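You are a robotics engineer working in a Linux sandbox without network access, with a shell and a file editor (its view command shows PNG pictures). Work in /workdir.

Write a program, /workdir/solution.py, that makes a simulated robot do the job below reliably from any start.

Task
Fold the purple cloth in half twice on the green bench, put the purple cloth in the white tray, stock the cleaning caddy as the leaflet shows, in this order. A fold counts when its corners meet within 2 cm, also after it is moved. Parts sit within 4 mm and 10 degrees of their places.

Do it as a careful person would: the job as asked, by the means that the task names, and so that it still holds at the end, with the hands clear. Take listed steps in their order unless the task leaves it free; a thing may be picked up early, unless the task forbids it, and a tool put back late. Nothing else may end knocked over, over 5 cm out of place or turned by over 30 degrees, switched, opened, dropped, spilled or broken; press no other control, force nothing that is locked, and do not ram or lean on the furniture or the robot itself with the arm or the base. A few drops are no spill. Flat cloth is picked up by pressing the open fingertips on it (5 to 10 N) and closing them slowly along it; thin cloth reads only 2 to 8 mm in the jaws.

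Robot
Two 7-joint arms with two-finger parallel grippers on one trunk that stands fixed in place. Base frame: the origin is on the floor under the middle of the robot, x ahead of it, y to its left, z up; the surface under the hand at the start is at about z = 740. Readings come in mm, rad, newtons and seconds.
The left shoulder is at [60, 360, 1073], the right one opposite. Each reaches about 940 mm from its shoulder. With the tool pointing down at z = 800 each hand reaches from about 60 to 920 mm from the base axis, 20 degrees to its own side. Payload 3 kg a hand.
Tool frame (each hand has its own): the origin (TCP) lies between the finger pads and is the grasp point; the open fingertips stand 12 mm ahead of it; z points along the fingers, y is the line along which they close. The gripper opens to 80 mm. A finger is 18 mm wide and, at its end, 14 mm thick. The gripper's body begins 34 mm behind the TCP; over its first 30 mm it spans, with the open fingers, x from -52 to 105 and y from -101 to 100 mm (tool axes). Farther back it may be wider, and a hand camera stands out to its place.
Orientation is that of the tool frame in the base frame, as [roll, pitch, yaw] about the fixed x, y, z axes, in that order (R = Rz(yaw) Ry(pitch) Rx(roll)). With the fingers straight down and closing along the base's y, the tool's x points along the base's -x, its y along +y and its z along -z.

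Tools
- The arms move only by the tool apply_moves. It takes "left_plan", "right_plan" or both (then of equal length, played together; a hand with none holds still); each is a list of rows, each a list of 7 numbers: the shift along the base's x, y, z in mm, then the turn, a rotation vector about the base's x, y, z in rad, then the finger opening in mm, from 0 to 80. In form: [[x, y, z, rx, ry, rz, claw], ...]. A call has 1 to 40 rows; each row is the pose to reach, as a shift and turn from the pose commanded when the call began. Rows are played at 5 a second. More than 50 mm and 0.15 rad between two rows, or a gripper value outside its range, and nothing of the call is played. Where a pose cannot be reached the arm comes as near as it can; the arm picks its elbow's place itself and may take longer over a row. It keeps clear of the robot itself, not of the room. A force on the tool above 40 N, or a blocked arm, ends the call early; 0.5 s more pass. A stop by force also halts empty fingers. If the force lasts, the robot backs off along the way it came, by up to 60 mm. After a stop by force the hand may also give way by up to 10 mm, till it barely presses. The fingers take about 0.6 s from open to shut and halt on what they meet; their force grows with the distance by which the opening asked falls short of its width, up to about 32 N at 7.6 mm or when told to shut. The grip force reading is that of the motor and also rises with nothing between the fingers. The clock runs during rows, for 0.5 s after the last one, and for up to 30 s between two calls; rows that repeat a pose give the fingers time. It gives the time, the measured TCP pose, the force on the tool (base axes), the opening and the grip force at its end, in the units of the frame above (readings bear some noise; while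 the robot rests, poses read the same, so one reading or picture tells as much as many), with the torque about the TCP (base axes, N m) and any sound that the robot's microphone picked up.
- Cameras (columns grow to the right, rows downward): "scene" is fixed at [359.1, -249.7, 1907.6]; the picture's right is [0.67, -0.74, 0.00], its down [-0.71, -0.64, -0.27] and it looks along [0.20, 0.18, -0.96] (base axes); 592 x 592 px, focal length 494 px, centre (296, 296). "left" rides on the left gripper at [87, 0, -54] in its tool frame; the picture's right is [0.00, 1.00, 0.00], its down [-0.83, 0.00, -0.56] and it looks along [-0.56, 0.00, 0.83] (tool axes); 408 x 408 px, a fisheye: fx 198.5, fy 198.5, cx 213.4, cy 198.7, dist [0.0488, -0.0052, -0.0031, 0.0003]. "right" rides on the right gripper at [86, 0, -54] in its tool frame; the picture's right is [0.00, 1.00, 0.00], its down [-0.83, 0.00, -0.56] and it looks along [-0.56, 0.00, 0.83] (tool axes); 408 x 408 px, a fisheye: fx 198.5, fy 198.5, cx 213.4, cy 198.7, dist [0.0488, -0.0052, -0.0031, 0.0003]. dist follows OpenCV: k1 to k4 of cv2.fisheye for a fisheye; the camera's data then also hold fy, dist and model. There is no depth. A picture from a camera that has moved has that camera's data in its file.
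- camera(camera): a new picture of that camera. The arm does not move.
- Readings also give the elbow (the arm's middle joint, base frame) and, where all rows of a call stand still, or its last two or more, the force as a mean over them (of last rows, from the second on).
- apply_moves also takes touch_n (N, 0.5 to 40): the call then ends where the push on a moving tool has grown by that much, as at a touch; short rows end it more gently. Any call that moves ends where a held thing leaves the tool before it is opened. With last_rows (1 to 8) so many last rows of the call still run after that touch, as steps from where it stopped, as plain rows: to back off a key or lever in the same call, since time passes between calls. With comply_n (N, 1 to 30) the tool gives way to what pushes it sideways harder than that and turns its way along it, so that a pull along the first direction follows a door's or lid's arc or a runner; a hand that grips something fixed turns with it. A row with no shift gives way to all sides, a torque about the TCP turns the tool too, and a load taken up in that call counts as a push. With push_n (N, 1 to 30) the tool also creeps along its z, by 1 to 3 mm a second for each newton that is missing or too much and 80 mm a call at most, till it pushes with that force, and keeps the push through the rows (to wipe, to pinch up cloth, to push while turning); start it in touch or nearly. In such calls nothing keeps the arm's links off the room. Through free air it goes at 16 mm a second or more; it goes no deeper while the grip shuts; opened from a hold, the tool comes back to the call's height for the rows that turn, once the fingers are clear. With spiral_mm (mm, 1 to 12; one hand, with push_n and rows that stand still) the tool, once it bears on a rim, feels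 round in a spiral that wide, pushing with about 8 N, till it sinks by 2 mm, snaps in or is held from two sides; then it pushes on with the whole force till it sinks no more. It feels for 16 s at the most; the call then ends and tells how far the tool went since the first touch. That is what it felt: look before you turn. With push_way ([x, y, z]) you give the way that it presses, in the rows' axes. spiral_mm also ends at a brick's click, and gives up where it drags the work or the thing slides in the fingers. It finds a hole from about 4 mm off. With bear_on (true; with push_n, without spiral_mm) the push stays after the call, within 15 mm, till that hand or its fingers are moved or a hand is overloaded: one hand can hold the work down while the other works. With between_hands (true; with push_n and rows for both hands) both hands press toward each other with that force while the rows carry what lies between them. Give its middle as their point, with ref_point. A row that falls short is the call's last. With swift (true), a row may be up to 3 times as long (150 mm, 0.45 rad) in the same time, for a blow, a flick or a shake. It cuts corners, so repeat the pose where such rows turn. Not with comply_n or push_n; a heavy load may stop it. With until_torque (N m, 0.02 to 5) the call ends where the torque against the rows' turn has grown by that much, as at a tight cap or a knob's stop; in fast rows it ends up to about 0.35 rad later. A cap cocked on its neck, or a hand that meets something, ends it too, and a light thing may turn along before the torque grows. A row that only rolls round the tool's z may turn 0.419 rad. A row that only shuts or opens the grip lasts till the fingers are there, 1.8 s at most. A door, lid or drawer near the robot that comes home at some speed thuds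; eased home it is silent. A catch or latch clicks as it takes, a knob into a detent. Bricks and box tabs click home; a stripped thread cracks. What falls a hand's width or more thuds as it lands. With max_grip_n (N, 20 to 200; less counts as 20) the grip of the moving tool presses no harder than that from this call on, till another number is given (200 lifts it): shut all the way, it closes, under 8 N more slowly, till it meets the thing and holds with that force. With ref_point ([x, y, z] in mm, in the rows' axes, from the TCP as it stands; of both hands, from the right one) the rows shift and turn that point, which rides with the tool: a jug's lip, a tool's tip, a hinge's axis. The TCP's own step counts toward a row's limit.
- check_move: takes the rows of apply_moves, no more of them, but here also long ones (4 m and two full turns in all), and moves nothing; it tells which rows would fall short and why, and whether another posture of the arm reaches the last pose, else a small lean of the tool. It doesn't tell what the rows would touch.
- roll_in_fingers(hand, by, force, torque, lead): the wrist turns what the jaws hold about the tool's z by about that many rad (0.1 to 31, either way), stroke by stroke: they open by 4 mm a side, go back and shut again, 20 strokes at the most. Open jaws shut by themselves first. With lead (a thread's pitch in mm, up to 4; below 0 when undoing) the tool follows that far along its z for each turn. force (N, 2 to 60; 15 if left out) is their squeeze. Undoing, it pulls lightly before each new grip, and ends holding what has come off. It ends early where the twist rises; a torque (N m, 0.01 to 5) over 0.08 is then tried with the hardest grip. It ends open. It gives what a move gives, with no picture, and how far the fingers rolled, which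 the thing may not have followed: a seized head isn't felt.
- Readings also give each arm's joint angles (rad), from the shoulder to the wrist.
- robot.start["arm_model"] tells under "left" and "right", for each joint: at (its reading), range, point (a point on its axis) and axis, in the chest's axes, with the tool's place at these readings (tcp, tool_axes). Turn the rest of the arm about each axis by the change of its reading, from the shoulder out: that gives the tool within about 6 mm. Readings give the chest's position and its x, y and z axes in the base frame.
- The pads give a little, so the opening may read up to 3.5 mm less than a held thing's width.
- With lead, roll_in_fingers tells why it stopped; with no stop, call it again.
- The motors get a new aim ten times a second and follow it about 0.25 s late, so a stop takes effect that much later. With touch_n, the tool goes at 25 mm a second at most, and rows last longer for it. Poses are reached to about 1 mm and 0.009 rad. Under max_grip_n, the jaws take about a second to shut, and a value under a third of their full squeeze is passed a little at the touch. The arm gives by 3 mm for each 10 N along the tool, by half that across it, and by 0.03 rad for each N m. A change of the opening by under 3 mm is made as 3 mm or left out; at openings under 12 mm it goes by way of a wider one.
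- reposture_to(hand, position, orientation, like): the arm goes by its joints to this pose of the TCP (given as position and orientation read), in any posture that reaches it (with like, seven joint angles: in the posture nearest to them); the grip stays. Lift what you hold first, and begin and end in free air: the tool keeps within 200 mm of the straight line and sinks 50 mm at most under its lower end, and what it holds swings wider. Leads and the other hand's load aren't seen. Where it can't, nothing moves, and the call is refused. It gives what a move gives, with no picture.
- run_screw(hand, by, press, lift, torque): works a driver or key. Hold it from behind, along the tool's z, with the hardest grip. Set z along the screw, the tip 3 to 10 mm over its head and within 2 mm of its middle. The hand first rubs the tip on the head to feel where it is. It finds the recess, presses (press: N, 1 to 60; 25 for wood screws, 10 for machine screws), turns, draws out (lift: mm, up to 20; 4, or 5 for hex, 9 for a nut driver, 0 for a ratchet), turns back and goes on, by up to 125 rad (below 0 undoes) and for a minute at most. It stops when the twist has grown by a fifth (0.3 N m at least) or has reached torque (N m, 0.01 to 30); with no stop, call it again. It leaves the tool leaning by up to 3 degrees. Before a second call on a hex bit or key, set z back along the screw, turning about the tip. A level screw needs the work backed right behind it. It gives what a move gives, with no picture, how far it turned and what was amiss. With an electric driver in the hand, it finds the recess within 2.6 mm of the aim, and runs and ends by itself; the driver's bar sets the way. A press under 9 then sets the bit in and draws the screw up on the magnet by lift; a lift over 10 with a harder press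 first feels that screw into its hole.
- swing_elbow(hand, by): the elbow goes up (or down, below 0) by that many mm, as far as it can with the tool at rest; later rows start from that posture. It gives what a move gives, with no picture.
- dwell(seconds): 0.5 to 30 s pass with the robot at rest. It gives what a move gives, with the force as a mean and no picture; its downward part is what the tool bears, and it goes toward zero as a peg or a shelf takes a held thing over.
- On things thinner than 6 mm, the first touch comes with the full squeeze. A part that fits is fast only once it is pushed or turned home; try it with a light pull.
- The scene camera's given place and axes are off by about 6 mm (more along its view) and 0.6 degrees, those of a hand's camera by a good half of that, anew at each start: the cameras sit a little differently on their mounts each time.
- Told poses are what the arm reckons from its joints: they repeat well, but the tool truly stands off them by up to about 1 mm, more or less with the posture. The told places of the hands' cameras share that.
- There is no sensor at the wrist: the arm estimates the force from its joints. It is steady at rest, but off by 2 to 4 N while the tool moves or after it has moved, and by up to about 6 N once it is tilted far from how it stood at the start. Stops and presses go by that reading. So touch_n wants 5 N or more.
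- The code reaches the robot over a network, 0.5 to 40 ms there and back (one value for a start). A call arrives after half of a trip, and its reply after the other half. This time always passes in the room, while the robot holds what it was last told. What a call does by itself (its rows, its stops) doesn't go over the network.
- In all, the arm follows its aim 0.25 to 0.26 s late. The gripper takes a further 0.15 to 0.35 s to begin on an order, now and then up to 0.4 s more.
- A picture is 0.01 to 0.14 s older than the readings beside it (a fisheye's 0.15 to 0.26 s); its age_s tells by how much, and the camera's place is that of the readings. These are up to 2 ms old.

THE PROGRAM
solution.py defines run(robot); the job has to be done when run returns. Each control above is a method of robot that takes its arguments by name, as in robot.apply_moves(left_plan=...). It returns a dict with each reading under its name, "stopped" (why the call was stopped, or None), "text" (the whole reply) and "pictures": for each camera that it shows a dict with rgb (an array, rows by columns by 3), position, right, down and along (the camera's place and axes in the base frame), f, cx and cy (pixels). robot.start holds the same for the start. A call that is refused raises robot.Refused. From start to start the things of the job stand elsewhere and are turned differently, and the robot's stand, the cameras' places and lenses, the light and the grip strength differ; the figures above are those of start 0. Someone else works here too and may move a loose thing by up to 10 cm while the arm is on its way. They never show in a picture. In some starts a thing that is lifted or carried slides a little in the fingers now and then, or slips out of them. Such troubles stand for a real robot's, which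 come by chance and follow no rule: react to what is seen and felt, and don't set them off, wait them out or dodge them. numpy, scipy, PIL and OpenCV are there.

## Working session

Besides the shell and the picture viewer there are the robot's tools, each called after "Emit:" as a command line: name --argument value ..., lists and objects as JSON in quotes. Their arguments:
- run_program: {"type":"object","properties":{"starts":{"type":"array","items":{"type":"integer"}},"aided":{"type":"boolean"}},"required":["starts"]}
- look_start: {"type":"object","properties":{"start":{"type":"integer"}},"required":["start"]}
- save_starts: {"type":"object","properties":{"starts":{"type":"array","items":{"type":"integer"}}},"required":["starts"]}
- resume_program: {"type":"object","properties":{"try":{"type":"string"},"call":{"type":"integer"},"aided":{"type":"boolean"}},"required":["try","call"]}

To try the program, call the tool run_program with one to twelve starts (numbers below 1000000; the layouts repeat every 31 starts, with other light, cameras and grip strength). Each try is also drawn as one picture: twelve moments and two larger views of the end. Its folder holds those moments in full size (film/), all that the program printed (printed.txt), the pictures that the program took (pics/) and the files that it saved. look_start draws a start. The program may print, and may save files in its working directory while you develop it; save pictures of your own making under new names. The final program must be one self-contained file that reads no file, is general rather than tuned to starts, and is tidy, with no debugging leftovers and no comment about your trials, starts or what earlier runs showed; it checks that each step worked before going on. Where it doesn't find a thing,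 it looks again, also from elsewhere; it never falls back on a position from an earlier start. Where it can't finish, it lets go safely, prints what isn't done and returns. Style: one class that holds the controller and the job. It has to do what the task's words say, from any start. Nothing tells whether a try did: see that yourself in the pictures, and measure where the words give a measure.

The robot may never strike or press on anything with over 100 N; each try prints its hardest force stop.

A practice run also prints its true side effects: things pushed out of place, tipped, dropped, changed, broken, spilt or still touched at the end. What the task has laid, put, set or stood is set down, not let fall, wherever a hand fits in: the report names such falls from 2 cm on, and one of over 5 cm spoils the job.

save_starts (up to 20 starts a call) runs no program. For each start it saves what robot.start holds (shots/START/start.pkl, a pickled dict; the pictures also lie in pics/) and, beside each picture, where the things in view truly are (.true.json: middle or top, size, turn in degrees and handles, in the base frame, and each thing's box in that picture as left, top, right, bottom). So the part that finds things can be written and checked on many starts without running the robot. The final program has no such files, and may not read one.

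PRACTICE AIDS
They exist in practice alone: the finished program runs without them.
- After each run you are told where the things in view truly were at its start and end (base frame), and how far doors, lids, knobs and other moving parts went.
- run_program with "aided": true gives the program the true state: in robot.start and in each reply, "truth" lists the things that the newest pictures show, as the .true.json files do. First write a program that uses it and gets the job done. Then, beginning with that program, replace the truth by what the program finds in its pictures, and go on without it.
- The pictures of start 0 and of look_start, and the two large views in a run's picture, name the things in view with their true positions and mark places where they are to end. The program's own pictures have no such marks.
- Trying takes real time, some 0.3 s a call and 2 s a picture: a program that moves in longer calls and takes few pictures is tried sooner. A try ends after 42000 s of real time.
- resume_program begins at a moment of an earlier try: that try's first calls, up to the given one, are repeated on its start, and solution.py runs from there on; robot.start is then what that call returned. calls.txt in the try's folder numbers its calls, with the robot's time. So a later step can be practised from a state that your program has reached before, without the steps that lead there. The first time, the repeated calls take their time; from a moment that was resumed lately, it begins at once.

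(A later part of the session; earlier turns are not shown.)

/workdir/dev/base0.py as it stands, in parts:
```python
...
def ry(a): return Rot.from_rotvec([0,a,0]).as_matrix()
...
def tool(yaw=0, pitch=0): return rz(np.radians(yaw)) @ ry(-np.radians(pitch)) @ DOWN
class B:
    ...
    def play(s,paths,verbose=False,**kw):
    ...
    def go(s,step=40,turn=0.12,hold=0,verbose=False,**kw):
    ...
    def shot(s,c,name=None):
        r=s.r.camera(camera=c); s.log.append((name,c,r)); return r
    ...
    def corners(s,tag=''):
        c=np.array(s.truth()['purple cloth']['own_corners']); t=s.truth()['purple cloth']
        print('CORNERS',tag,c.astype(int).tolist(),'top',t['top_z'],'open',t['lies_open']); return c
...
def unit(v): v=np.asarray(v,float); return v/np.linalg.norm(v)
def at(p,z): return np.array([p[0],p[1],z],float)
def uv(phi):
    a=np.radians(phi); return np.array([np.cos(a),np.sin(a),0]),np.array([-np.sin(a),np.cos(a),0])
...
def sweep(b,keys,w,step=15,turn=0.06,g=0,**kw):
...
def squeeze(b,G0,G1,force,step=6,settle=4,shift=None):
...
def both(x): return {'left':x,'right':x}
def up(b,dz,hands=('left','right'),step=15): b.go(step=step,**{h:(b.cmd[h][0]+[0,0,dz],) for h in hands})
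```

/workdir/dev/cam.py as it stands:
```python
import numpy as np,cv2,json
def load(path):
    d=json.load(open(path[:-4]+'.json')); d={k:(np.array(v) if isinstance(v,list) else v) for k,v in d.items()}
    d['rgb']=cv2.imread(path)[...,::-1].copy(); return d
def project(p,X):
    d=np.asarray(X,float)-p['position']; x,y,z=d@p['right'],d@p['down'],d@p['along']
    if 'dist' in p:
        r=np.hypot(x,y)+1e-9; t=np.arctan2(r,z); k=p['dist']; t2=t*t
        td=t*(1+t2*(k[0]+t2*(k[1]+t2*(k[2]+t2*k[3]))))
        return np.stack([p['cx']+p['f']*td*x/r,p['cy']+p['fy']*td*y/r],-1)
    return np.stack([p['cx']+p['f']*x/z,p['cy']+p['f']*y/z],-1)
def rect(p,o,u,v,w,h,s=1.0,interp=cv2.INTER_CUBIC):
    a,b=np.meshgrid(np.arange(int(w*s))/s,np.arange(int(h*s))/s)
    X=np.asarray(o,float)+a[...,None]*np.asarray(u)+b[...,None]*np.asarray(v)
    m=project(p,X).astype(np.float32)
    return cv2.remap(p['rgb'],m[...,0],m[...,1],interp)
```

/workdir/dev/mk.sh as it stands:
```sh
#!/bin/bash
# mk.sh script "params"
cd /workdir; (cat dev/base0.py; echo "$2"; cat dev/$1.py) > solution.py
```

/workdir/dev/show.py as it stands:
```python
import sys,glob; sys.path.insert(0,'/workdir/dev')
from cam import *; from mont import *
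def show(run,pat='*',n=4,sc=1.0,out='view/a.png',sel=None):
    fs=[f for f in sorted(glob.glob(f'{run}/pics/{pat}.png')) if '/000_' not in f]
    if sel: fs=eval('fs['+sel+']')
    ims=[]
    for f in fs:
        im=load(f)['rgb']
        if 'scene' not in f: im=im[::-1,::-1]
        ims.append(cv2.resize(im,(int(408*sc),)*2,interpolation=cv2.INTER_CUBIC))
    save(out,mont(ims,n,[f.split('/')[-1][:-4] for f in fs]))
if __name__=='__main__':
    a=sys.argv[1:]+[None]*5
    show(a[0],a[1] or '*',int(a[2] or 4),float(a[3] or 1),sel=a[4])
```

View /workdir/view/a.png

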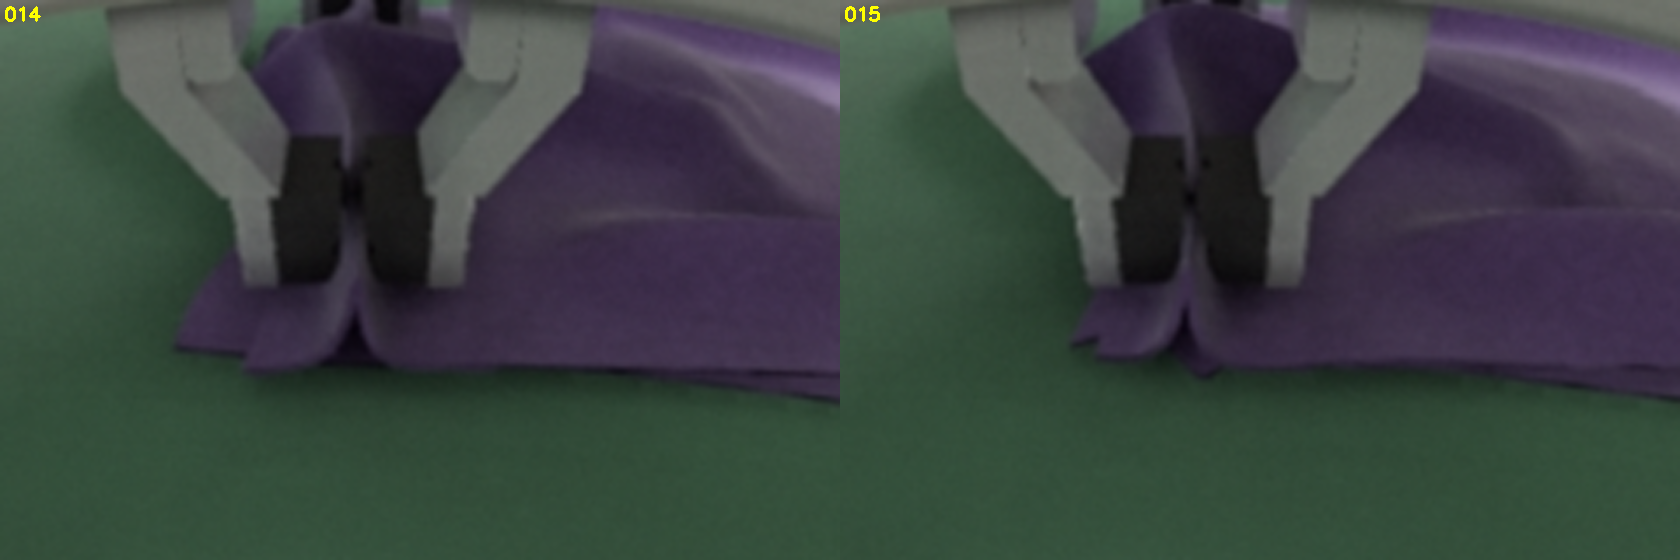

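```bash
cd /workdir; cat >> dev/base0.py <<'E'
def face(h,th): return ry(-np.radians(th))@tool(-90 if h=='left' else 90)
E
cat > dev/e11.py <<'E'
def run(robot):
    b=B(robot)
    NL,NR,FR,FL=b.corners()
    v=unit(NL-NR); yaw=np.degrees(np.arctan2(-v[0],v[1])); u,v=uv(yaw)
    g=40; ins=28
    pl=NL+u*ins-v*26; pr=NR+u*ins+v*26
    b.go(left=(at(pl,950),tool(yaw-90),g),right=(at(pr,950),tool(yaw+90),g))
    b.go(left=(at(pl,760),),right=(at(pr,760),))
    squeeze(b,both(g),both(0),7); b.corners()
    c=(b.cmd['left'][0]+b.cmd['right'][0])/2; w=np.linalg.norm(b.cmd['left'][0]-b.cmd['right'][0])
    phi=90; U,V=uv(phi); A=np.array([452-17,-140,740.]); m=A-V*177
    sweep(b,[[*c,yaw,0,0],[*(c+u*20+[0,0,60]),yaw,0,0],[*at(c+u*90,1095),yaw,0,0]],w,step=25); b.corners()
    sweep(b,[[*at(c+u*90,1095),yaw,0,0],[*at(m-U*15,1095),phi,0,0]],w,turn=0.08); b.corners()
    sweep(b,[[*at(m-U*15,1095),phi,0,0],[*at(m,1065),phi,0,0],[*at(m+U*50,1010),phi,0,-8],[*at(m+U*185,880),phi,0,-20]],w,step=12); NL,NR,FR,FL=b.corners()
    b.shot('left');b.shot('right')
    v=unit(FL-FR); ph=np.degrees(np.arctan2(-v[0],v[1])); U2,V2=uv(ph); e=(FL+FR)/2
    sweep(b,[[*at(m+U*185,880),phi,0,-20],[*at(e+U2*125,845),ph,0,-10],[*at(e+U2*78,795),ph,0,0],[*at(e+U2*57,768),ph,0,0],[*at(e+U2*48,759),ph,0,0]],w,step=10); b.corners()
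    b.shot('left');b.shot('right')
    squeeze(b,both(0),both(g),5,shift=both(-U2*20)); b.corners()
    up(b,50); b.corners()
    b.shot('left');b.shot('right')
    up(b,100,step=40)
    b.go(left=([450,120,900],tool(-90)))
    b.go(right=([450,-200,900],tool(90)))
    for th in (60,75,90):
        rows={}
        for h,y in (('left',15),('right',-115)):
            k=[(np.array([420,y*1.3+15,850.]),face(h,0),40),(np.array([410,y*1.3+15,800.]),face(h,th/2),40),(np.array([400,y,745.]),face(h,th),40),(np.array([437,y,742.]),face(h,th),40)]
            k+=[(np.array([437,y,800.]),face(h,th*0.8),40),(np.array([400,y,930.]),face(h,30),40),(np.array([500,y,900.]),face(h,0),40),(np.array([620,y,760.]),face(h,0),40)]
            rows[h+'_plan']=b.rows(h,k)
        print(th,robot.check_move(**rows)['text'])
E
dev/mk.sh e11
```

```text
(no output)
```

Emit:
run_program --starts '[0]' --aided true

```text
start 0: the program crashed; ended at 22 s after 7 calls; force stops 0; side effects: sc cloth is still touched; picture: runs/016_start0/film.png
truly, at the start (base frame, mm): purple cloth middle [683.0, -84.0, 741.0], its own corners [[472.0, 55.0, 741.0], [542.0, -293.0, 741.0], [891.0, -219.0, 741.0], [823.0, 120.0, 741.0]], 100% lying open; green bench top [797.0, 283.0, 740.0], turned -90.0 degrees; tray top [625.0, -454.0, 744.0], turned -109.0 degrees; teal mister middle [757.0, 320.0, 794.0], turned -142.0 degrees; red dust blower middle [660.0, 394.0, 799.0], turned 12.0 degrees; yellow lens brush middle [721.0, 376.0, 792.0], turned -72.0 degrees; blue swab tube middle [675.0, 146.0, 781.0], turned 41.0 degrees; orange squeegee middle [726.0, 232.0, 771.0], turned -53.0 degrees; white mister cap middle [857.0, 288.0, 753.0], turned 81.0 degrees; cleaning caddy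 middle [547.0, 288.0, 757.0], turned -90.0 degrees; brass thumb nut middle [599.0, 538.0, 753.0], turned -90.0 degrees; brass thumb nut middle [547.0, 578.0, 753.0], turned -90.0 degrees
truly, at the end (base frame, mm): purple cloth middle [615.0, -145.0, 942.0], its own corners [[441.0, -121.0, 1067.0], [787.0, -187.0, 1071.0], [788.0, -159.0, 769.0], [444.0, -136.0, 769.0]], 7% lying open; green bench top [797.0, 283.0, 740.0], turned -90.0 degrees; tray top [625.0, -454.0, 744.0], turned -109.0 degrees; teal mister middle [757.0, 320.0, 794.0], turned -142.0 degrees; red dust blower middle [660.0, 394.0, 799.0], turned 12.0 degrees; yellow lens brush middle [721.0, 376.0, 792.0], turned -72.0 degrees; blue swab tube middle [675.0, 146.0, 781.0], turned 41.0 degrees; orange squeegee middle [726.0, 232.0, 771.0], turned -53.0 degrees; white mister cap middle [857.0, 288.0, 753.0], turned 81.0 degrees
0.0] err [-0.6 -0.7  0. ] F [0.1, -0.3, -0.7] gap 40.2 0.1 
  t5.0 right pos [564.7, -261.4, 760.6] err [0.4 0.6 0.6] F [0.0, -0.6, -0.1] gap 40.2 0.1 
  t6.3 left pos [505.3, 34.8, 753.9] err [ 0.7 -0.2 -6.1] F [-3.4, -0.5, 8.9] gap 40.2 0.2 
  t6.3 right pos [564.9, -261.7, 753.4] err [ 0.6  0.3 -6.6] F [-1.7, 0.5, 9.9] gap 40.2 0.0 
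  t14.0 left pos [505.6, 34.6, 753.9] err [ 0.3 -0.2  0. ] F [-1.7, -1.7, 8.0] gap 3.1 3.8 
  t14.0 right pos [565.0, -261.6, 753.5] err [0.1 0.1 0.1] F [0.5, -0.3, 6.9] gap 2.7 4.3 
CORNERS  [[486, 57, 741], [552, -289, 741], [873, -227, 741], [806, 117, 741]] top 756.0 open 0.94
  t17.5 left pos [592.9, 52.8, 1091.2] err [-0.8  0.5 -3.8] F [0.3, 0.4, -0.9] gap 2.3 31.8 
  t17.5 right pos [652.2, -244.2, 1091.8] err [-1.1 -0.4 -3.2] F [-0.9, -0.1, -0.2] gap 2.7 4.2 
CORNERS  [[578, 75, 1064], [648, -270, 1064], [659, -266, 766], [568, 64, 765]] top 1094.0 open 0.07
  t22.2 left pos [465.5, -118.0, 1095.3] err [ 4.5 37.   0.3] F [0.1, 0.8, -0.7] gap 2.3 32.1 
  t22.2 right pos [763.1, -170.8, 1095.1] err [  0.1 -15.8   0.1] F [-0.7, -0.4, 0.1] gap 2.7 3.4 
      ['left hand out of reach, approached as far as the arm can: row 16 (row 16: the arm would meet the other arm; short by 7.0 mm and 0.035 rad)']
CORNERS  [[441, -121, 1067], [787, -187, 1071], [788, -159, 769], [444, -136, 769]] top 1097.0 open 0.07
Traceback (most recent call last):
  File "solution.py", line 105, in run
    sweep(b,[[*at(m-U*15,1095),phi,0,0],[*at(m,1065),phi,0,0],[*at(m+U*50,1010),phi,0,-8],[*at(m+U*185,880),phi,0,-20]],w,step=12); NL,NR,FR,FL=b.corners()
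    ~~~~~^^^^^^^^^^^^^^^^^^^^^^^^^^^^^^^^^^^^^^^^^^^^^^^^^^^^^^^^^^^^^^^^^^^^^^^^^^^^^^^^^^^^^^^^^^^^^^^^^^^^^^^^^^^^^^^^^^^^^^^^^
  File "solution.py", line 69, in sweep
    return b.play(P,**kw)
           ~~~~~~^^^^^^^^
  File "solution.py", line 20, in play
    s.st=s.r.apply_moves(**{h+'_plan':s.rows(h,p[a:a+40]) for h,p in paths.items()},**kw)
         ~~~~~~~~~~~~~~~^^^^^^^^^^^^^^^^^^^^^^^^^^^^^^^^^^^^^^^^^^^^^^^^^^^^^^^^^^^^^^^^^
Refused: row 1 steps farther than a row can; nothing moved
```

```bash
cd /workdir; python3 dev/show.py $(ls -d runs/*|tail -1) '*' 3 1.2; tail -5 $(ls -d runs/*|tail -1)/calls.txt
```

```text
2 5.0 s apply_moves
3 6.3 s apply_moves
4 14.0 s apply_moves
5 17.5 s apply_moves
6 22.2 s apply_movesTraceback (most recent call last):
  File "/workdir/dev/show.py", line 14, in <module>
    show(a[0],a[1] or '*',int(a[2] or 4),float(a[3] or 1),sel=a[4])
    ~~~~^^^^^^^^^^^^^^^^^^^^^^^^^^^^^^^^^^^^^^^^^^^^^^^^^^^^^^^^^^^
  File "/workdir/dev/show.py", line 11, in show
    save(out,mont(ims,n,[f.split('/')[-1][:-4] for f in fs]))
             ~~~~^^^^^^^^^^^^^^^^^^^^^^^^^^^^^^^^^^^^^^^^^^^
  File "/workdir/dev/mont.py", line 3, in mont
    h=max(i.shape[0] for i in ims); w=max(i.shape[1] for i in ims)
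ValueError: max() iterable argument is empty
```

View /workdir/view/a.png

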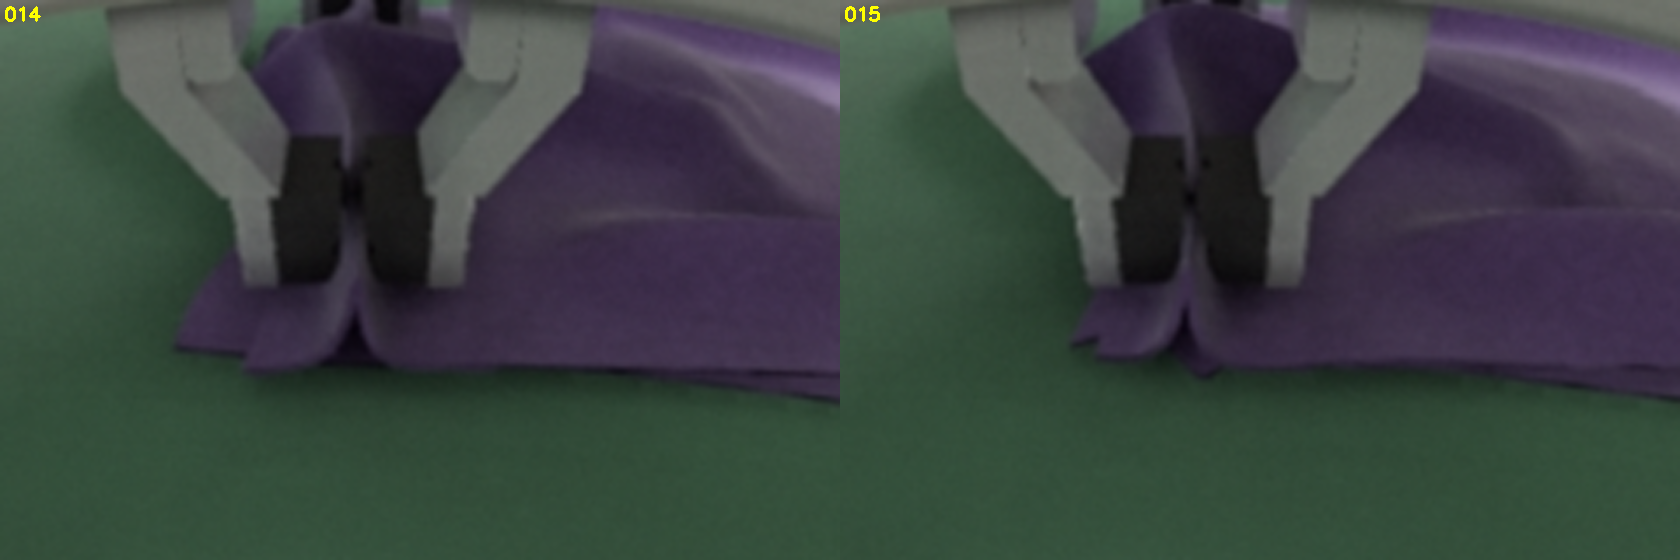

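```bash
cd /workdir; ls; ls dev runs; cat dev/base0.py; cat dev/mk.sh; cat dev/e11.py
```

```text
dev
pics
runs
shots
solution.py
start0
view
dev:
base0.py
cam.py
e1.py
e10.py
e11.py
e2.py
e3.py
e4.py
e5.py
e6.py
e7.py
e8.py
e9.py
mk.sh
mont.py
show.py
tab.py
truth.py

runs:
002_start1
004_start0
005_start0
006_start0
007_start0
008_start0
009_start0
010_start0
011_start0
012_start0
013_start0
014_start0
015_start0
016_start0
import numpy as np, cv2, pickle, os, sys
from scipy.spatial.transform import Rotation as Rot
DOWN = np.diag([-1.0, 1.0, -1.0])
def rz(a): return Rot.from_rotvec([0,0,a]).as_matrix()
def ry(a): return Rot.from_rotvec([0,a,0]).as_matrix()
def rx(a): return Rot.from_rotvec([a,0,0]).as_matrix()
def tool(yaw=0, pitch=0): return rz(np.radians(yaw)) @ ry(-np.radians(pitch)) @ DOWN
class B:
    def __init__(s, robot):
        s.r=robot; s.st=robot.start; s.cmd={}; s.gap={}; s.n=0; s.log=[]
        for h in ('left','right'):
            s.cmd[h]=s.pose(h); s.gap[h]=min(80.,s.st[h+'_finger_gap'])
    def pose(s,h): return np.array(s.st[h+'_position'],float), Rot.from_euler('xyz',s.st[h+'_orientation']).as_matrix()
    def rows(s,h,path):
        p0,R0=s.cmd[h]
        return [[*map(float,p-p0),*map(float,Rot.from_matrix(R@R0.T).as_rotvec()),float(g)] for p,R,g in path]
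    def play(s,paths,verbose=False,**kw):
        n=len(next(iter(paths.values())))
        for a in range(0,n,40):
            s.st=s.r.apply_moves(**{h+'_plan':s.rows(h,p[a:a+40]) for h,p in paths.items()},**kw)
            for h,p in paths.items():
                l=p[a:a+40][-1]; s.gap[h]=l[2]; m=s.pose(h)
                err=np.linalg.norm(m[0]-l[0])
                s.cmd[h]=m if (s.st['stopped'] or err>3 or 'push_n' in kw) else (np.array(l[0],float),l[1])
                print('  t%.1f'%s.st['time'],h,'pos',s.st[h+'_position'],'err',np.round(m[0]-l[0],1),'F',s.st[h+'_force'],'gap',s.st[h+'_finger_gap'],s.st[h+'_grip_force'],s.st['stopped'] or '')
            extra=[l for l in s.st['text'].split('\n') if not l.startswith(('left_','right_','time','chest','left joints','right joints'))]
            if extra: print('     ',extra)
            if verbose: print(s.st['text'])
            if s.st['stopped']: break
        return s.st
    def go(s,step=40,turn=0.12,hold=0,verbose=False,**kw):
        tg={h:kw.pop(h) for h in ('left','right') if h in kw}
        n=1; T={}
        for h,t in tg.items():
            p0,R0=s.cmd[h]; t=list(t)+[None]*3
            p=p0 if t[0] is None else np.array(t[0],float); R=R0 if t[1] is None else t[1]; g=s.gap[h] if t[2] is None else t[2]
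            rv=Rot.from_matrix(R@R0.T).as_rotvec(); T[h]=(p0,R0,p,rv,g)
            n=max(n,int(np.ceil(np.linalg.norm(p-p0)/step)),int(np.ceil(np.linalg.norm(rv)/turn)))
        ts=list(np.arange(1,n+1)/n)+[1]*hold
        return s.play({h:[(p0+(p-p0)*t,Rot.from_rotvec(rv*t).as_matrix()@R0,g) for t in ts] for h,(p0,R0,p,rv,g) in T.items()},verbose=verbose,**kw)
    def shot(s,c,name=None):
        r=s.r.camera(camera=c); s.log.append((name,c,r)); return r
    def check(s,h,p,R):
        return s.r.check_move(**{h+'_plan':s.rows(h,[(np.array(p,float),R,s.gap[h])])})
    def dump(s): pickle.dump(s.log,open('log.pkl','wb'))
    def truth(s,st=None): return {t['name']:t for t in (st or s.st).get('truth',{}).get('things',[])} if isinstance((st or s.st).get('truth'),dict) else {t['name']:t for t in (st or s.st).get('truth',[])}
    def corners(s,tag=''):
        c=np.array(s.truth()['purple cloth']['own_corners']); t=s.truth()['purple cloth']
        print('CORNERS',tag,c.astype(int).tolist(),'top',t['top_z'],'open',t['lies_open']); return c
    def pinch(s,hands,g,force=7,n=8,verbose=False):
        s.play({h:[(s.cmd[h][0],s.cmd[h][1],g)]*4 for h in hands},push_n=force,verbose=verbose)
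        s.play({h:[(s.cmd[h][0],s.cmd[h][1],x) for x in list(np.linspace(g,0,n+1)[1:])+[0,0]] for h in hands},push_n=force,verbose=verbose)
def unit(v): v=np.asarray(v,float); return v/np.linalg.norm(v)
def at(p,z): return np.array([p[0],p[1],z],float)
def uv(phi):
    a=np.radians(phi); return np.array([np.cos(a),np.sin(a),0]),np.array([-np.sin(a),np.cos(a),0])
def bar(c,phi,w,g=0,tl=0,tr=0):
    u,v=uv(phi); c=np.asarray(c,float)
    return {'left':(c+v*w/2,tool(phi-90,tl),g),'right':(c-v*w/2,tool(phi+90,tr),g)}
def sweep(b,keys,w,step=15,turn=0.06,g=0,**kw):
    # keys: (x,y,z,phi,tl,tr)
    P={'left':[],'right':[]}
    keys=[np.array(k,float) for k in keys]
    for a,e in zip(keys,keys[1:]):
        n=int(np.ceil(max(np.linalg.norm(e[:3]-a[:3])/step,np.radians(np.abs(e[3:]-a[3:]).max())/turn,1)))
        for t in np.arange(1,n+1)/n:
            k=a+(e-a)*t
            for h,r in bar(k[:3],k[3],w,g,k[4],k[5]).items(): P[h].append(r)
    return b.play(P,**kw)
def pinch2(b,hands,g,force=7,n=12,pin=0.0,dirs=None):
    b.play({h:[(b.cmd[h][0],b.cmd[h][1],g)]*4 for h in hands},push_n=force)
    P={}
    for h in hands:
        p,R=b.cmd[h]; d=np.zeros(3) if dirs is None else dirs[h]
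        P[h]=[(p+d*pin*(g-x)/2+R[:,0]*0.3*(i%2),R,x) for i,x in enumerate(np.linspace(g,0,n+1)[1:])]
        P[h]+=[P[h][-1]]*2
    b.play(P,push_n=force)
def squeeze(b,G0,G1,force,step=6,settle=4,shift=None):
    if settle: b.play({h:[(b.cmd[h][0],b.cmd[h][1],G0[h])]*settle for h in G0},push_n=force)
    n=max(1,int((min(abs(G0[h]-G1[h]) for h in G0)-12)//step))
    P={}
    for h in G0:
        if G1[h]==0: gs=list(np.linspace(G0[h],12,n+1)[1:])+[0,0]
        else: gs=list(np.linspace(12,G1[h],n+1))+[G1[h]]
        d=np.zeros(3) if shift is None else shift[h]
        P[h]=[(b.cmd[h][0]+d*(x-G0[h])/(G1[h]-G0[h]),b.cmd[h][1],x) for x in gs]
    b.play(P,push_n=force)
def both(x): return {'left':x,'right':x}
def up(b,dz,hands=('left','right'),step=15): b.go(step=step,**{h:(b.cmd[h][0]+[0,0,dz],) for h in hands})
def face(h,th): return ry(-np.radians(th))@tool(-90 if h=='left' else 90)
#!/bin/bash
# mk.sh script "params"
cd /workdir; (cat dev/base0.py; echo "$2"; cat dev/$1.py) > solution.py
def run(robot):
    b=B(robot)
    NL,NR,FR,FL=b.corners()
    v=unit(NL-NR); yaw=np.degrees(np.arctan2(-v[0],v[1])); u,v=uv(yaw)
    g=40; ins=28
    pl=NL+u*ins-v*26; pr=NR+u*ins+v*26
    b.go(left=(at(pl,950),tool(yaw-90),g),right=(at(pr,950),tool(yaw+90),g))
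    b.go(left=(at(pl,760),),right=(at(pr,760),))
    squeeze(b,both(g),both(0),7); b.corners()
    c=(b.cmd['left'][0]+b.cmd['right'][0])/2; w=np.linalg.norm(b.cmd['left'][0]-b.cmd['right'][0])
    phi=90; U,V=uv(phi); A=np.array([452-17,-140,740.]); m=A-V*177
    sweep(b,[[*c,yaw,0,0],[*(c+u*20+[0,0,60]),yaw,0,0],[*at(c+u*90,1095),yaw,0,0]],w,step=25); b.corners()
    sweep(b,[[*at(c+u*90,1095),yaw,0,0],[*at(m-U*15,1095),phi,0,0]],w,turn=0.08); b.corners()
    sweep(b,[[*at(m-U*15,1095),phi,0,0],[*at(m,1065),phi,0,0],[*at(m+U*50,1010),phi,0,-8],[*at(m+U*185,880),phi,0,-20]],w,step=12); NL,NR,FR,FL=b.corners()
    b.shot('left');b.shot('right')
    v=unit(FL-FR); ph=np.degrees(np.arctan2(-v[0],v[1])); U2,V2=uv(ph); e=(FL+FR)/2
    sweep(b,[[*at(m+U*185,880),phi,0,-20],[*at(e+U2*125,845),ph,0,-10],[*at(e+U2*78,795),ph,0,0],[*at(e+U2*57,768),ph,0,0],[*at(e+U2*48,759),ph,0,0]],w,step=10); b.corners()
    b.shot('left');b.shot('right')
    squeeze(b,both(0),both(g),5,shift=both(-U2*20)); b.corners()
    up(b,50); b.corners()
    b.shot('left');b.shot('right')
    up(b,100,step=40)
    b.go(left=([450,120,900],tool(-90)))
    b.go(right=([450,-200,900],tool(90)))
    for th in (60,75,90):
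        rows={}
        for h,y in (('left',15),('right',-115)):
            k=[(np.array([420,y*1.3+15,850.]),face(h,0),40),(np.array([410,y*1.3+15,800.]),face(h,th/2),40),(np.array([400,y,745.]),face(h,th),40),(np.array([437,y,742.]),face(h,th),40)]
            k+=[(np.array([437,y,800.]),face(h,th*0.8),40),(np.array([400,y,930.]),face(h,30),40),(np.array([500,y,900.]),face(h,0),40),(np.array([620,y,760.]),face(h,0),40)]
            rows[h+'_plan']=b.rows(h,k)
        print(th,robot.check_move(**rows)['text'])
```

View /workdir/start0/pics/000_scene.png

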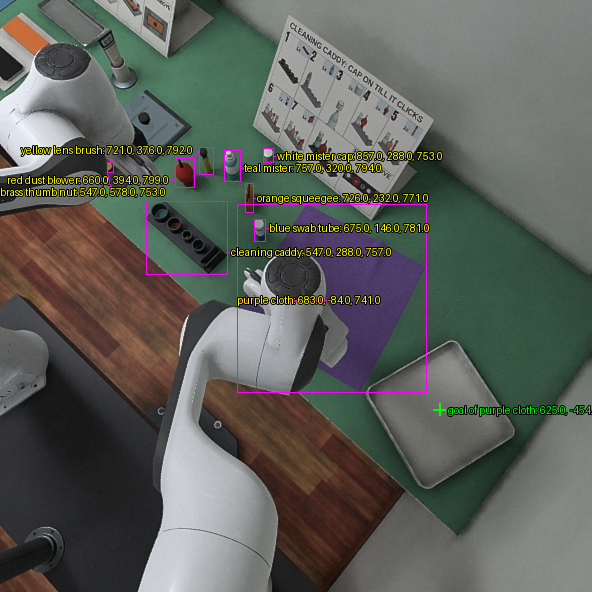

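```bash
cd /workdir; cat dev/e8.py; echo ------; cat dev/e10.py; echo -----; tail -22 runs/012_start0/printed.txt; cat runs/012_start0/calls.txt | cut -c1-150; cat dev/show.py; python3 -c "
import json
d=json.load(open('shots/0/pics/000_scene.true.json')) if __import__('os').path.exists('shots/0/pics/000_scene.true.json') else None
print(type(d)); 
t=d['things'] if isinstance(d,dict) else d
for x in t:
    if 'cloth' in x['name'] or 'tray' in x['name'] or 'bench' in x['name']: print(x)
"
```

```text
def run(robot):
    b=B(robot)
    NL,NR,FR,FL=b.corners()
    v=unit(NL-NR); yaw=np.degrees(np.arctan2(-v[0],v[1])); u,v=uv(yaw)
    g=40; ins=28
    pl=NL+u*ins-v*22; pr=NR+u*ins+v*22
    b.go(left=(at(pl,950),tool(yaw-90),g),right=(at(pr,950),tool(yaw+90),g))
    b.go(left=(at(pl,760),),right=(at(pr,760),))
    squeeze(b,both(g),both(0),7); b.corners()
    c=(b.cmd['left'][0]+b.cmd['right'][0])/2; w=np.linalg.norm(b.cmd['left'][0]-b.cmd['right'][0])
    phi=70; U,V=uv(phi); A=np.array([475,-110,740.]); m=A-V*177
    sweep(b,[[*c,yaw,0,0],[*(c+u*20+[0,0,60]),yaw,0,0],[*at(c+u*90,1105),yaw,0,0]],w,step=25); b.corners()
    sweep(b,[[*at(c+u*90,1105),yaw,0,0],[*at(m-U*15,1105),phi,0,0]],w); b.corners()
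    sweep(b,[[*at(m-U*15,1105),phi,0,0],[*at(m,1075),phi,0,0],[*at(m+U*50,1020),phi,0,-12],[*at(m+U*175,900),phi,0,-30]],w,step=12); NL,NR,FR,FL=b.corners()
    b.shot('left');b.shot('right')
    v=unit(FL-FR); ph=np.degrees(np.arctan2(-v[0],v[1])); U2,V2=uv(ph); e=(FL+FR)/2
    sweep(b,[[*at(m+U*175,900),phi,0,-30],[*at(e+U2*110,860),ph,0,-15],[*at(e+U2*45,800),ph,0,0],[*at(e+U2*22,772),ph,0,0],[*at(e+U2*ins,759),ph,0,0]],w,step=10); b.corners()
    b.shot('left');b.shot('right')
    squeeze(b,both(0),both(g),5); b.corners()
    b.shot('left');b.shot('right')
    up(b,50); b.corners()
    b.shot('left');b.shot('right')
    up(b,100,step=40)
------
def run(robot):
    b=B(robot); b.gap=both(40)
    a1,b1,b0,a0=b.corners()
    U=unit(b0-a0); g=40
    b.play({h:[(b.cmd[h][0],b.cmd[h][1],g)]*8 for h in b.cmd},push_n=F)
    gs=[x for x in list(np.arange(g-STEP,11.9,-STEP))+[0] for _ in range(REP)]+[0]
    b.play({h:[(b.cmd[h][0]+U*PIN*(g-x)/2,b.cmd[h][1],x) for x in gs] for h in b.cmd},push_n=F)
    b.corners(); b.shot('right')
    b.go(left=(b.cmd['left'][0]+U*10+[0,0,45],),right=(b.cmd['right'][0]+U*10+[0,0,45],),step=15); b.corners()
-----
  t17.3 left pos [592.0, 57.0, 1100.7] err [-1.3  0.7 -4.3] F [0.6, -2.6, -3.3] gap 2.7 3.5 
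  t17.3 right pos [653.2, -247.9, 1102.2] err [-1.2 -0.4 -2.8] F [-0.6, 0.1, -0.7] gap 2.3 32.1 
CORNERS  [[581, 77, 1074], [647, -272, 1077], [661, -267, 775], [567, 64, 775]] top 1104.0 open 0.07
  t21.5 left pos [490.0, -131.8, 1105.6] err [-0.6 -0.2  0.6] F [0.7, 0.1, -0.3] gap 2.7 3.9 
  t21.5 right pos [781.8, -238.2, 1105.1] err [ 0.  -0.6  0.1] F [-0.8, 0.1, -0.4] gap 2.3 32.8 
CORNERS  [[469, -130, 1078], [800, -255, 1079], [803, -237, 779], [468, -154, 780]] top 1107.0 open 0.07
  t27.0 left pos [556.3, 47.0, 900.5] err [0.7 0.1 0.5] F [2.4, -1.9, -1.1] gap 2.7 4.6 
  t27.0 right pos [846.1, -58.3, 899.9] err [-0.7  0.8 -0.1] F [-2.1, 0.6, -0.2] gap 2.3 32.1 
CORNERS  [[535, 47, 875], [867, -83, 891], [815, -231, 741], [482, -108, 741]] top 913.0 open 0.53
  t32.1 left pos [513.0, -89.7, 759.9] err [ 0.1 -0.2  0.9] F [-0.4, -3.0, -0.4] gap 2.7 3.6 
  t32.1 right pos [804.1, -197.3, 759.7] err [ 0.6 -0.4  0.7] F [-1.1, 0.1, -0.5] gap 2.3 32.0 
CORNERS  [[489, -96, 743], [819, -220, 743], [815, -231, 741], [483, -108, 741]] top 766.0 open 0.47
  t33.4 left pos [513.0, -90.2, 754.8] err [ 0.1 -0.7 -4.2] F [-2.2, 0.0, 5.5] gap 2.7 4.0 
  t33.4 right pos [804.7, -196.9, 754.3] err [ 1.2  0.  -4.7] F [-2.7, -0.1, 6.2] gap 2.3 32.0 
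  t35.9 left pos [512.7, -90.8, 754.8] err [-0.3 -0.6  0. ] F [-2.0, -1.1, 4.8] gap 39.8 0.1 
  t35.9 right pos [804.6, -196.6, 754.4] err [-0.1  0.3  0.1] F [-1.6, 0.1, 5.4] gap 40.2 0.0 
CORNERS  [[483, -112, 742], [816, -234, 743], [816, -231, 741], [483, -108, 741]] top 757.0 open 0.48
  t37.2 left pos [512.3, -89.9, 802.3] err [-0.4  0.9 -2.5] F [-0.1, -1.4, -2.4] gap 40.6 0.0 
  t37.2 right pos [804.4, -196.8, 801.2] err [-0.2 -0.2 -3.2] F [0.3, -0.5, -0.2] gap 40.6 0.0 
CORNERS  [[483, -112, 742], [815, -234, 743], [815, -232, 741], [483, -108, 741]] top 758.0 open 0.48
  t38.3 left pos [513.0, -89.5, 901.8] err [ 0.3  1.3 -3. ] F [-0.4, -0.4, -1.1] gap 40.6 0.1 
  t38.3 right pos [803.9, -196.8, 900.6] err [-0.5  0.  -0.6] F [0.1, -0.8, 0.3] gap 40.6 0.1 
1 3.5 s apply_moves
2 5.2 s apply_moves
3 6.5 s apply_moves
4 13.8 s apply_moves
5 17.3 s apply_moves
6 21.5 s apply_moves
7 27.0 s apply_moves
8 27.0 s camera
9 27.0 s camera
10 32.1 s apply_moves
11 32.1 s camera
12 32.1 s camera
13 33.4 s apply_moves
14 35.9 s apply_moves
15 35.9 s camera
16 35.9 s camera
17 37.2 s apply_moves
18 37.2 s camera
19 37.2 s camera
20 38.3 s apply_moves
import sys,glob; sys.path.insert(0,'/workdir/dev')
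from cam import *; from mont import *
def show(run,pat='*',n=4,sc=1.0,out='view/a.png',sel=None):
    fs=[f for f in sorted(glob.glob(f'{run}/pics/{pat}.png')) if '/000_' not in f]
    if sel: fs=eval('fs['+sel+']')
    ims=[]
    for f in fs:
        im=load(f)['rgb']
        if 'scene' not in f: im=im[::-1,::-1]
        ims.append(cv2.resize(im,(int(408*sc),)*2,interpolation=cv2.INTER_CUBIC))
    save(out,mont(ims,n,[f.split('/')[-1][:-4] for f in fs]))
if __name__=='__main__':
    a=sys.argv[1:]+[None]*5
    show(a[0],a[1] or '*',int(a[2] or 4),float(a[3] or 1),sel=a[4])
<class 'dict'>
{'name': 'purple cloth', 'centre': [683.0, -84.0, 741.0], 'corners': [[891.0, -219.0, 741.0], [823.0, 120.0, 741.0], [472.0, 55.0, 741.0], [542.0, -293.0, 741.0]], 'top_z': 750.0, 'own_corners': [[472.0, 55.0, 741.0], [542.0, -293.0, 741.0], [891.0, -219.0, 741.0], [823.0, 120.0, 741.0]], 'lies_open': 1.0, 'box': [237, 204, 426, 392]}
{'name': 'green bench', 'top': [797.0, 283.0, 740.0], 'size': [1850.0, 690.0], 'yaw': -90.0}
{'name': 'tray', 'top': [625.0, -454.0, 744.0], 'size': [244.0, 244.0], 'yaw': -109.0}
```

```bash
cd /workdir; cat > dev/e12.py <<'EOF'
def frame(ydir,tilt=0):
    # vertical tool whose y is along ydir; tilt>0 lowers the finger on the -y side
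    y=unit([ydir[0],ydir[1],0]); z=np.array([0,0,-1.]); x=np.cross(y,z)
    R=np.column_stack([x,y,z])
    return Rot.from_rotvec(np.cross(y,[0,0,1])*np.radians(tilt)).as_matrix()@R
def near(b,h,ydir,tilt=0):
    A=frame(ydir,tilt); B_=A@np.diag([-1,-1,1])
    return A if np.trace(A.T@b.cmd[h][1])>np.trace(B_.T@b.cmd[h][1]) else B_
def run(robot):
    b=B(robot); b.gap=both(40)
    a1,b1,b0,a0=b.corners()
    E=unit(b0-a0); U=np.array([-E[1],E[0],0])
    C={'left':((a0+a1)/2,E),'right':((b0+b1)/2,-E)}
    T={};G={};S={}
    for h,m in zip(('left','right'),MODES):
        c,e=C[h]
        if m[0]=='plow':
            _,g,inner,side,tilt,pin=m
            T[h]=(at(c+U*(inner-g/2)+e*side,800),near(b,h,U,tilt),g); S[h]=U*pin*g/2
        if m[0]=='strad':
            _,g,d=m
            T[h]=(at(c+unit(U+e)*d,800),near(b,h,U-e),g); S[h]=U*0
        G[h]=g
    b.go(**T)
    b.go(**{h:(at(T[h][0],757),) for h in T})
    b.play({h:[(b.cmd[h][0],b.cmd[h][1],G[h])]*5 for h in G},push_n=F)
    b.shot('left');b.shot('right')
    n=8
    b.play({h:[(b.cmd[h][0]+S[h]*(G[h]-x)/G[h],b.cmd[h][1],x) for x in list(np.linspace(G[h],12,n+1)[1:])+[0,0]] for h in G},push_n=F)
    b.corners()
    b.shot('left');b.shot('right')
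    b.go(step=15,**{h:(b.cmd[h][0]+U*15+[0,0,50],) for h in T}); b.corners()
    b.shot('left');b.shot('right')
EOF
dev/mk.sh e12 "MODES=[('plow',50,30,16,3,0),('strad',70,20)];F=8"
```

```text
(no output)
```

Emit:
resume_program --try "012_start0" --call 20 --aided true

```text
start 0: the program ran to its end; ended at 53 s after 11 calls; force stops 0; side effects: sc cloth is still touched; picture: runs/017_start0/film.png
truly, at the start (base frame, mm): purple cloth middle [683.0, -84.0, 741.0], its own corners [[472.0, 55.0, 741.0], [542.0, -293.0, 741.0], [891.0, -219.0, 741.0], [823.0, 120.0, 741.0]], 100% lying open; green bench top [797.0, 283.0, 740.0], turned -90.0 degrees; tray top [625.0, -454.0, 744.0], turned -109.0 degrees; teal mister middle [757.0, 320.0, 794.0], turned -142.0 degrees; red dust blower middle [660.0, 394.0, 799.0], turned 12.0 degrees; yellow lens brush middle [721.0, 376.0, 792.0], turned -72.0 degrees; blue swab tube middle [675.0, 146.0, 781.0], turned 41.0 degrees; orange squeegee middle [726.0, 232.0, 771.0], turned -53.0 degrees; white mister cap middle [857.0, 288.0, 753.0], turned 81.0 degrees; cleaning caddy middle [547.0, 288.0, 757.0], turned -90.0 degrees; brass thumb nut middle [599.0, 538.0, 753.0], turned -90.0 degrees; brass thumb nut middle [547.0, 578.0, 753.0], turned -90.0 degrees
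truly, at the end (base frame, mm): purple cloth middle [674.0, -95.0, 757.0], its own corners [[493.0, -92.0, 790.0], [812.0, -203.0, 799.0], [815.0, -209.0, 793.0], [496.0, -92.0, 791.0]], 42% lying open; green bench top [797.0, 283.0, 740.0], turned -90.0 degrees; tray top [625.0, -454.0, 744.0], turned -109.0 degrees; teal mister middle [757.0, 320.0, 794.0], turned -142.0 degrees; red dust blower middle [660.0, 394.0, 799.0], turned 12.0 degrees; yellow lens brush middle [721.0, 376.0, 792.0], turned -72.0 degrees; blue swab tube middle [675.0, 146.0, 781.0], turned 41.0 degrees; orange squeegee middle [726.0, 232.0, 771.0], turned -53.0 degrees; white mister cap middle [857.0, 288.0, 753.0], turned 81.0 degrees; white tray middle [625.0, -454.0, 755.0], turned -109.0 degrees; cleaning caddy middle [547.0, 288.0, 757.0], turned -90.0 degrees; leaflet middle [994.0, 174.0, 873.0], turned -90.0 degrees
CORNERS  [[483, -112, 742], [815, -234, 743], [815, -232, 741], [483, -108, 741]] top 758.0 open 0.48
  t40.2 left pos [499.5, -111.6, 800.4] err [-0.2 -0.7  0.4] F [0.4, -1.2, 0.1] gap 50.3 0.1 
  t40.2 right pos [806.6, -214.4, 800.3] err [-0.1  0.4  0.3] F [0.1, -0.1, 1.3] gap 70.6 0.0 
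  t41.1 left pos [499.2, -111.0, 757.6] err [-0.5 -0.1  0.6] F [-1.0, 0.5, 0.0] gap 50.3 0.0 
  t41.1 right pos [806.3, -214.6, 758.1] err [-0.4  0.2  1.1] F [0.3, -0.6, 0.4] gap 70.6 0.1 
  t42.6 left pos [499.4, -111.1, 754.2] err [-0.3 -0.2 -2.8] F [-2.4, 0.2, 7.1] gap 49.9 0.1 
  t42.6 right pos [806.7, -214.2, 751.5] err [ 0.   0.6 -5.5] F [-2.0, -0.6, 7.6] gap 70.6 0.7 
  t51.5 left pos [500.1, -111.9, 754.5] err [ 0.7 -0.8  0.3] F [0.5, -1.1, 8.6] gap 5.1 5.3 
  t51.5 right pos [806.7, -214.9, 751.7] err [ 0.  -0.7  0.2] F [-2.8, -1.2, 8.1] gap 3.1 9.6 
CORNERS  [[488, -108, 745], [807, -217, 753], [811, -224, 744], [491, -108, 745]] top 771.0 open 0.44
  t52.9 left pos [504.3, -96.2, 800.1] err [-1.   1.6 -4.4] F [-0.1, -0.7, -2.3] gap 2.3 31.9 
  t52.9 right pos [811.2, -200.7, 798.2] err [-0.7  0.1 -3.5] F [-0.6, -0.6, -0.5] gap 2.7 8.5 
CORNERS  [[492, -92, 790], [812, -203, 799], [815, -209, 793], [495, -92, 791]] top 815.0 open 0.42
```

```bash
cd /workdir; ls runs/017_start0/pics; python3 dev/show.py runs/017_start0 '*' 2 1.1
```

```text
033_left.json
033_left.png
034_right.json
034_right.png
037_left.json
037_left.png
038_right.json
038_right.png
040_left.json
040_left.png
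041_right.json
041_right.png
```

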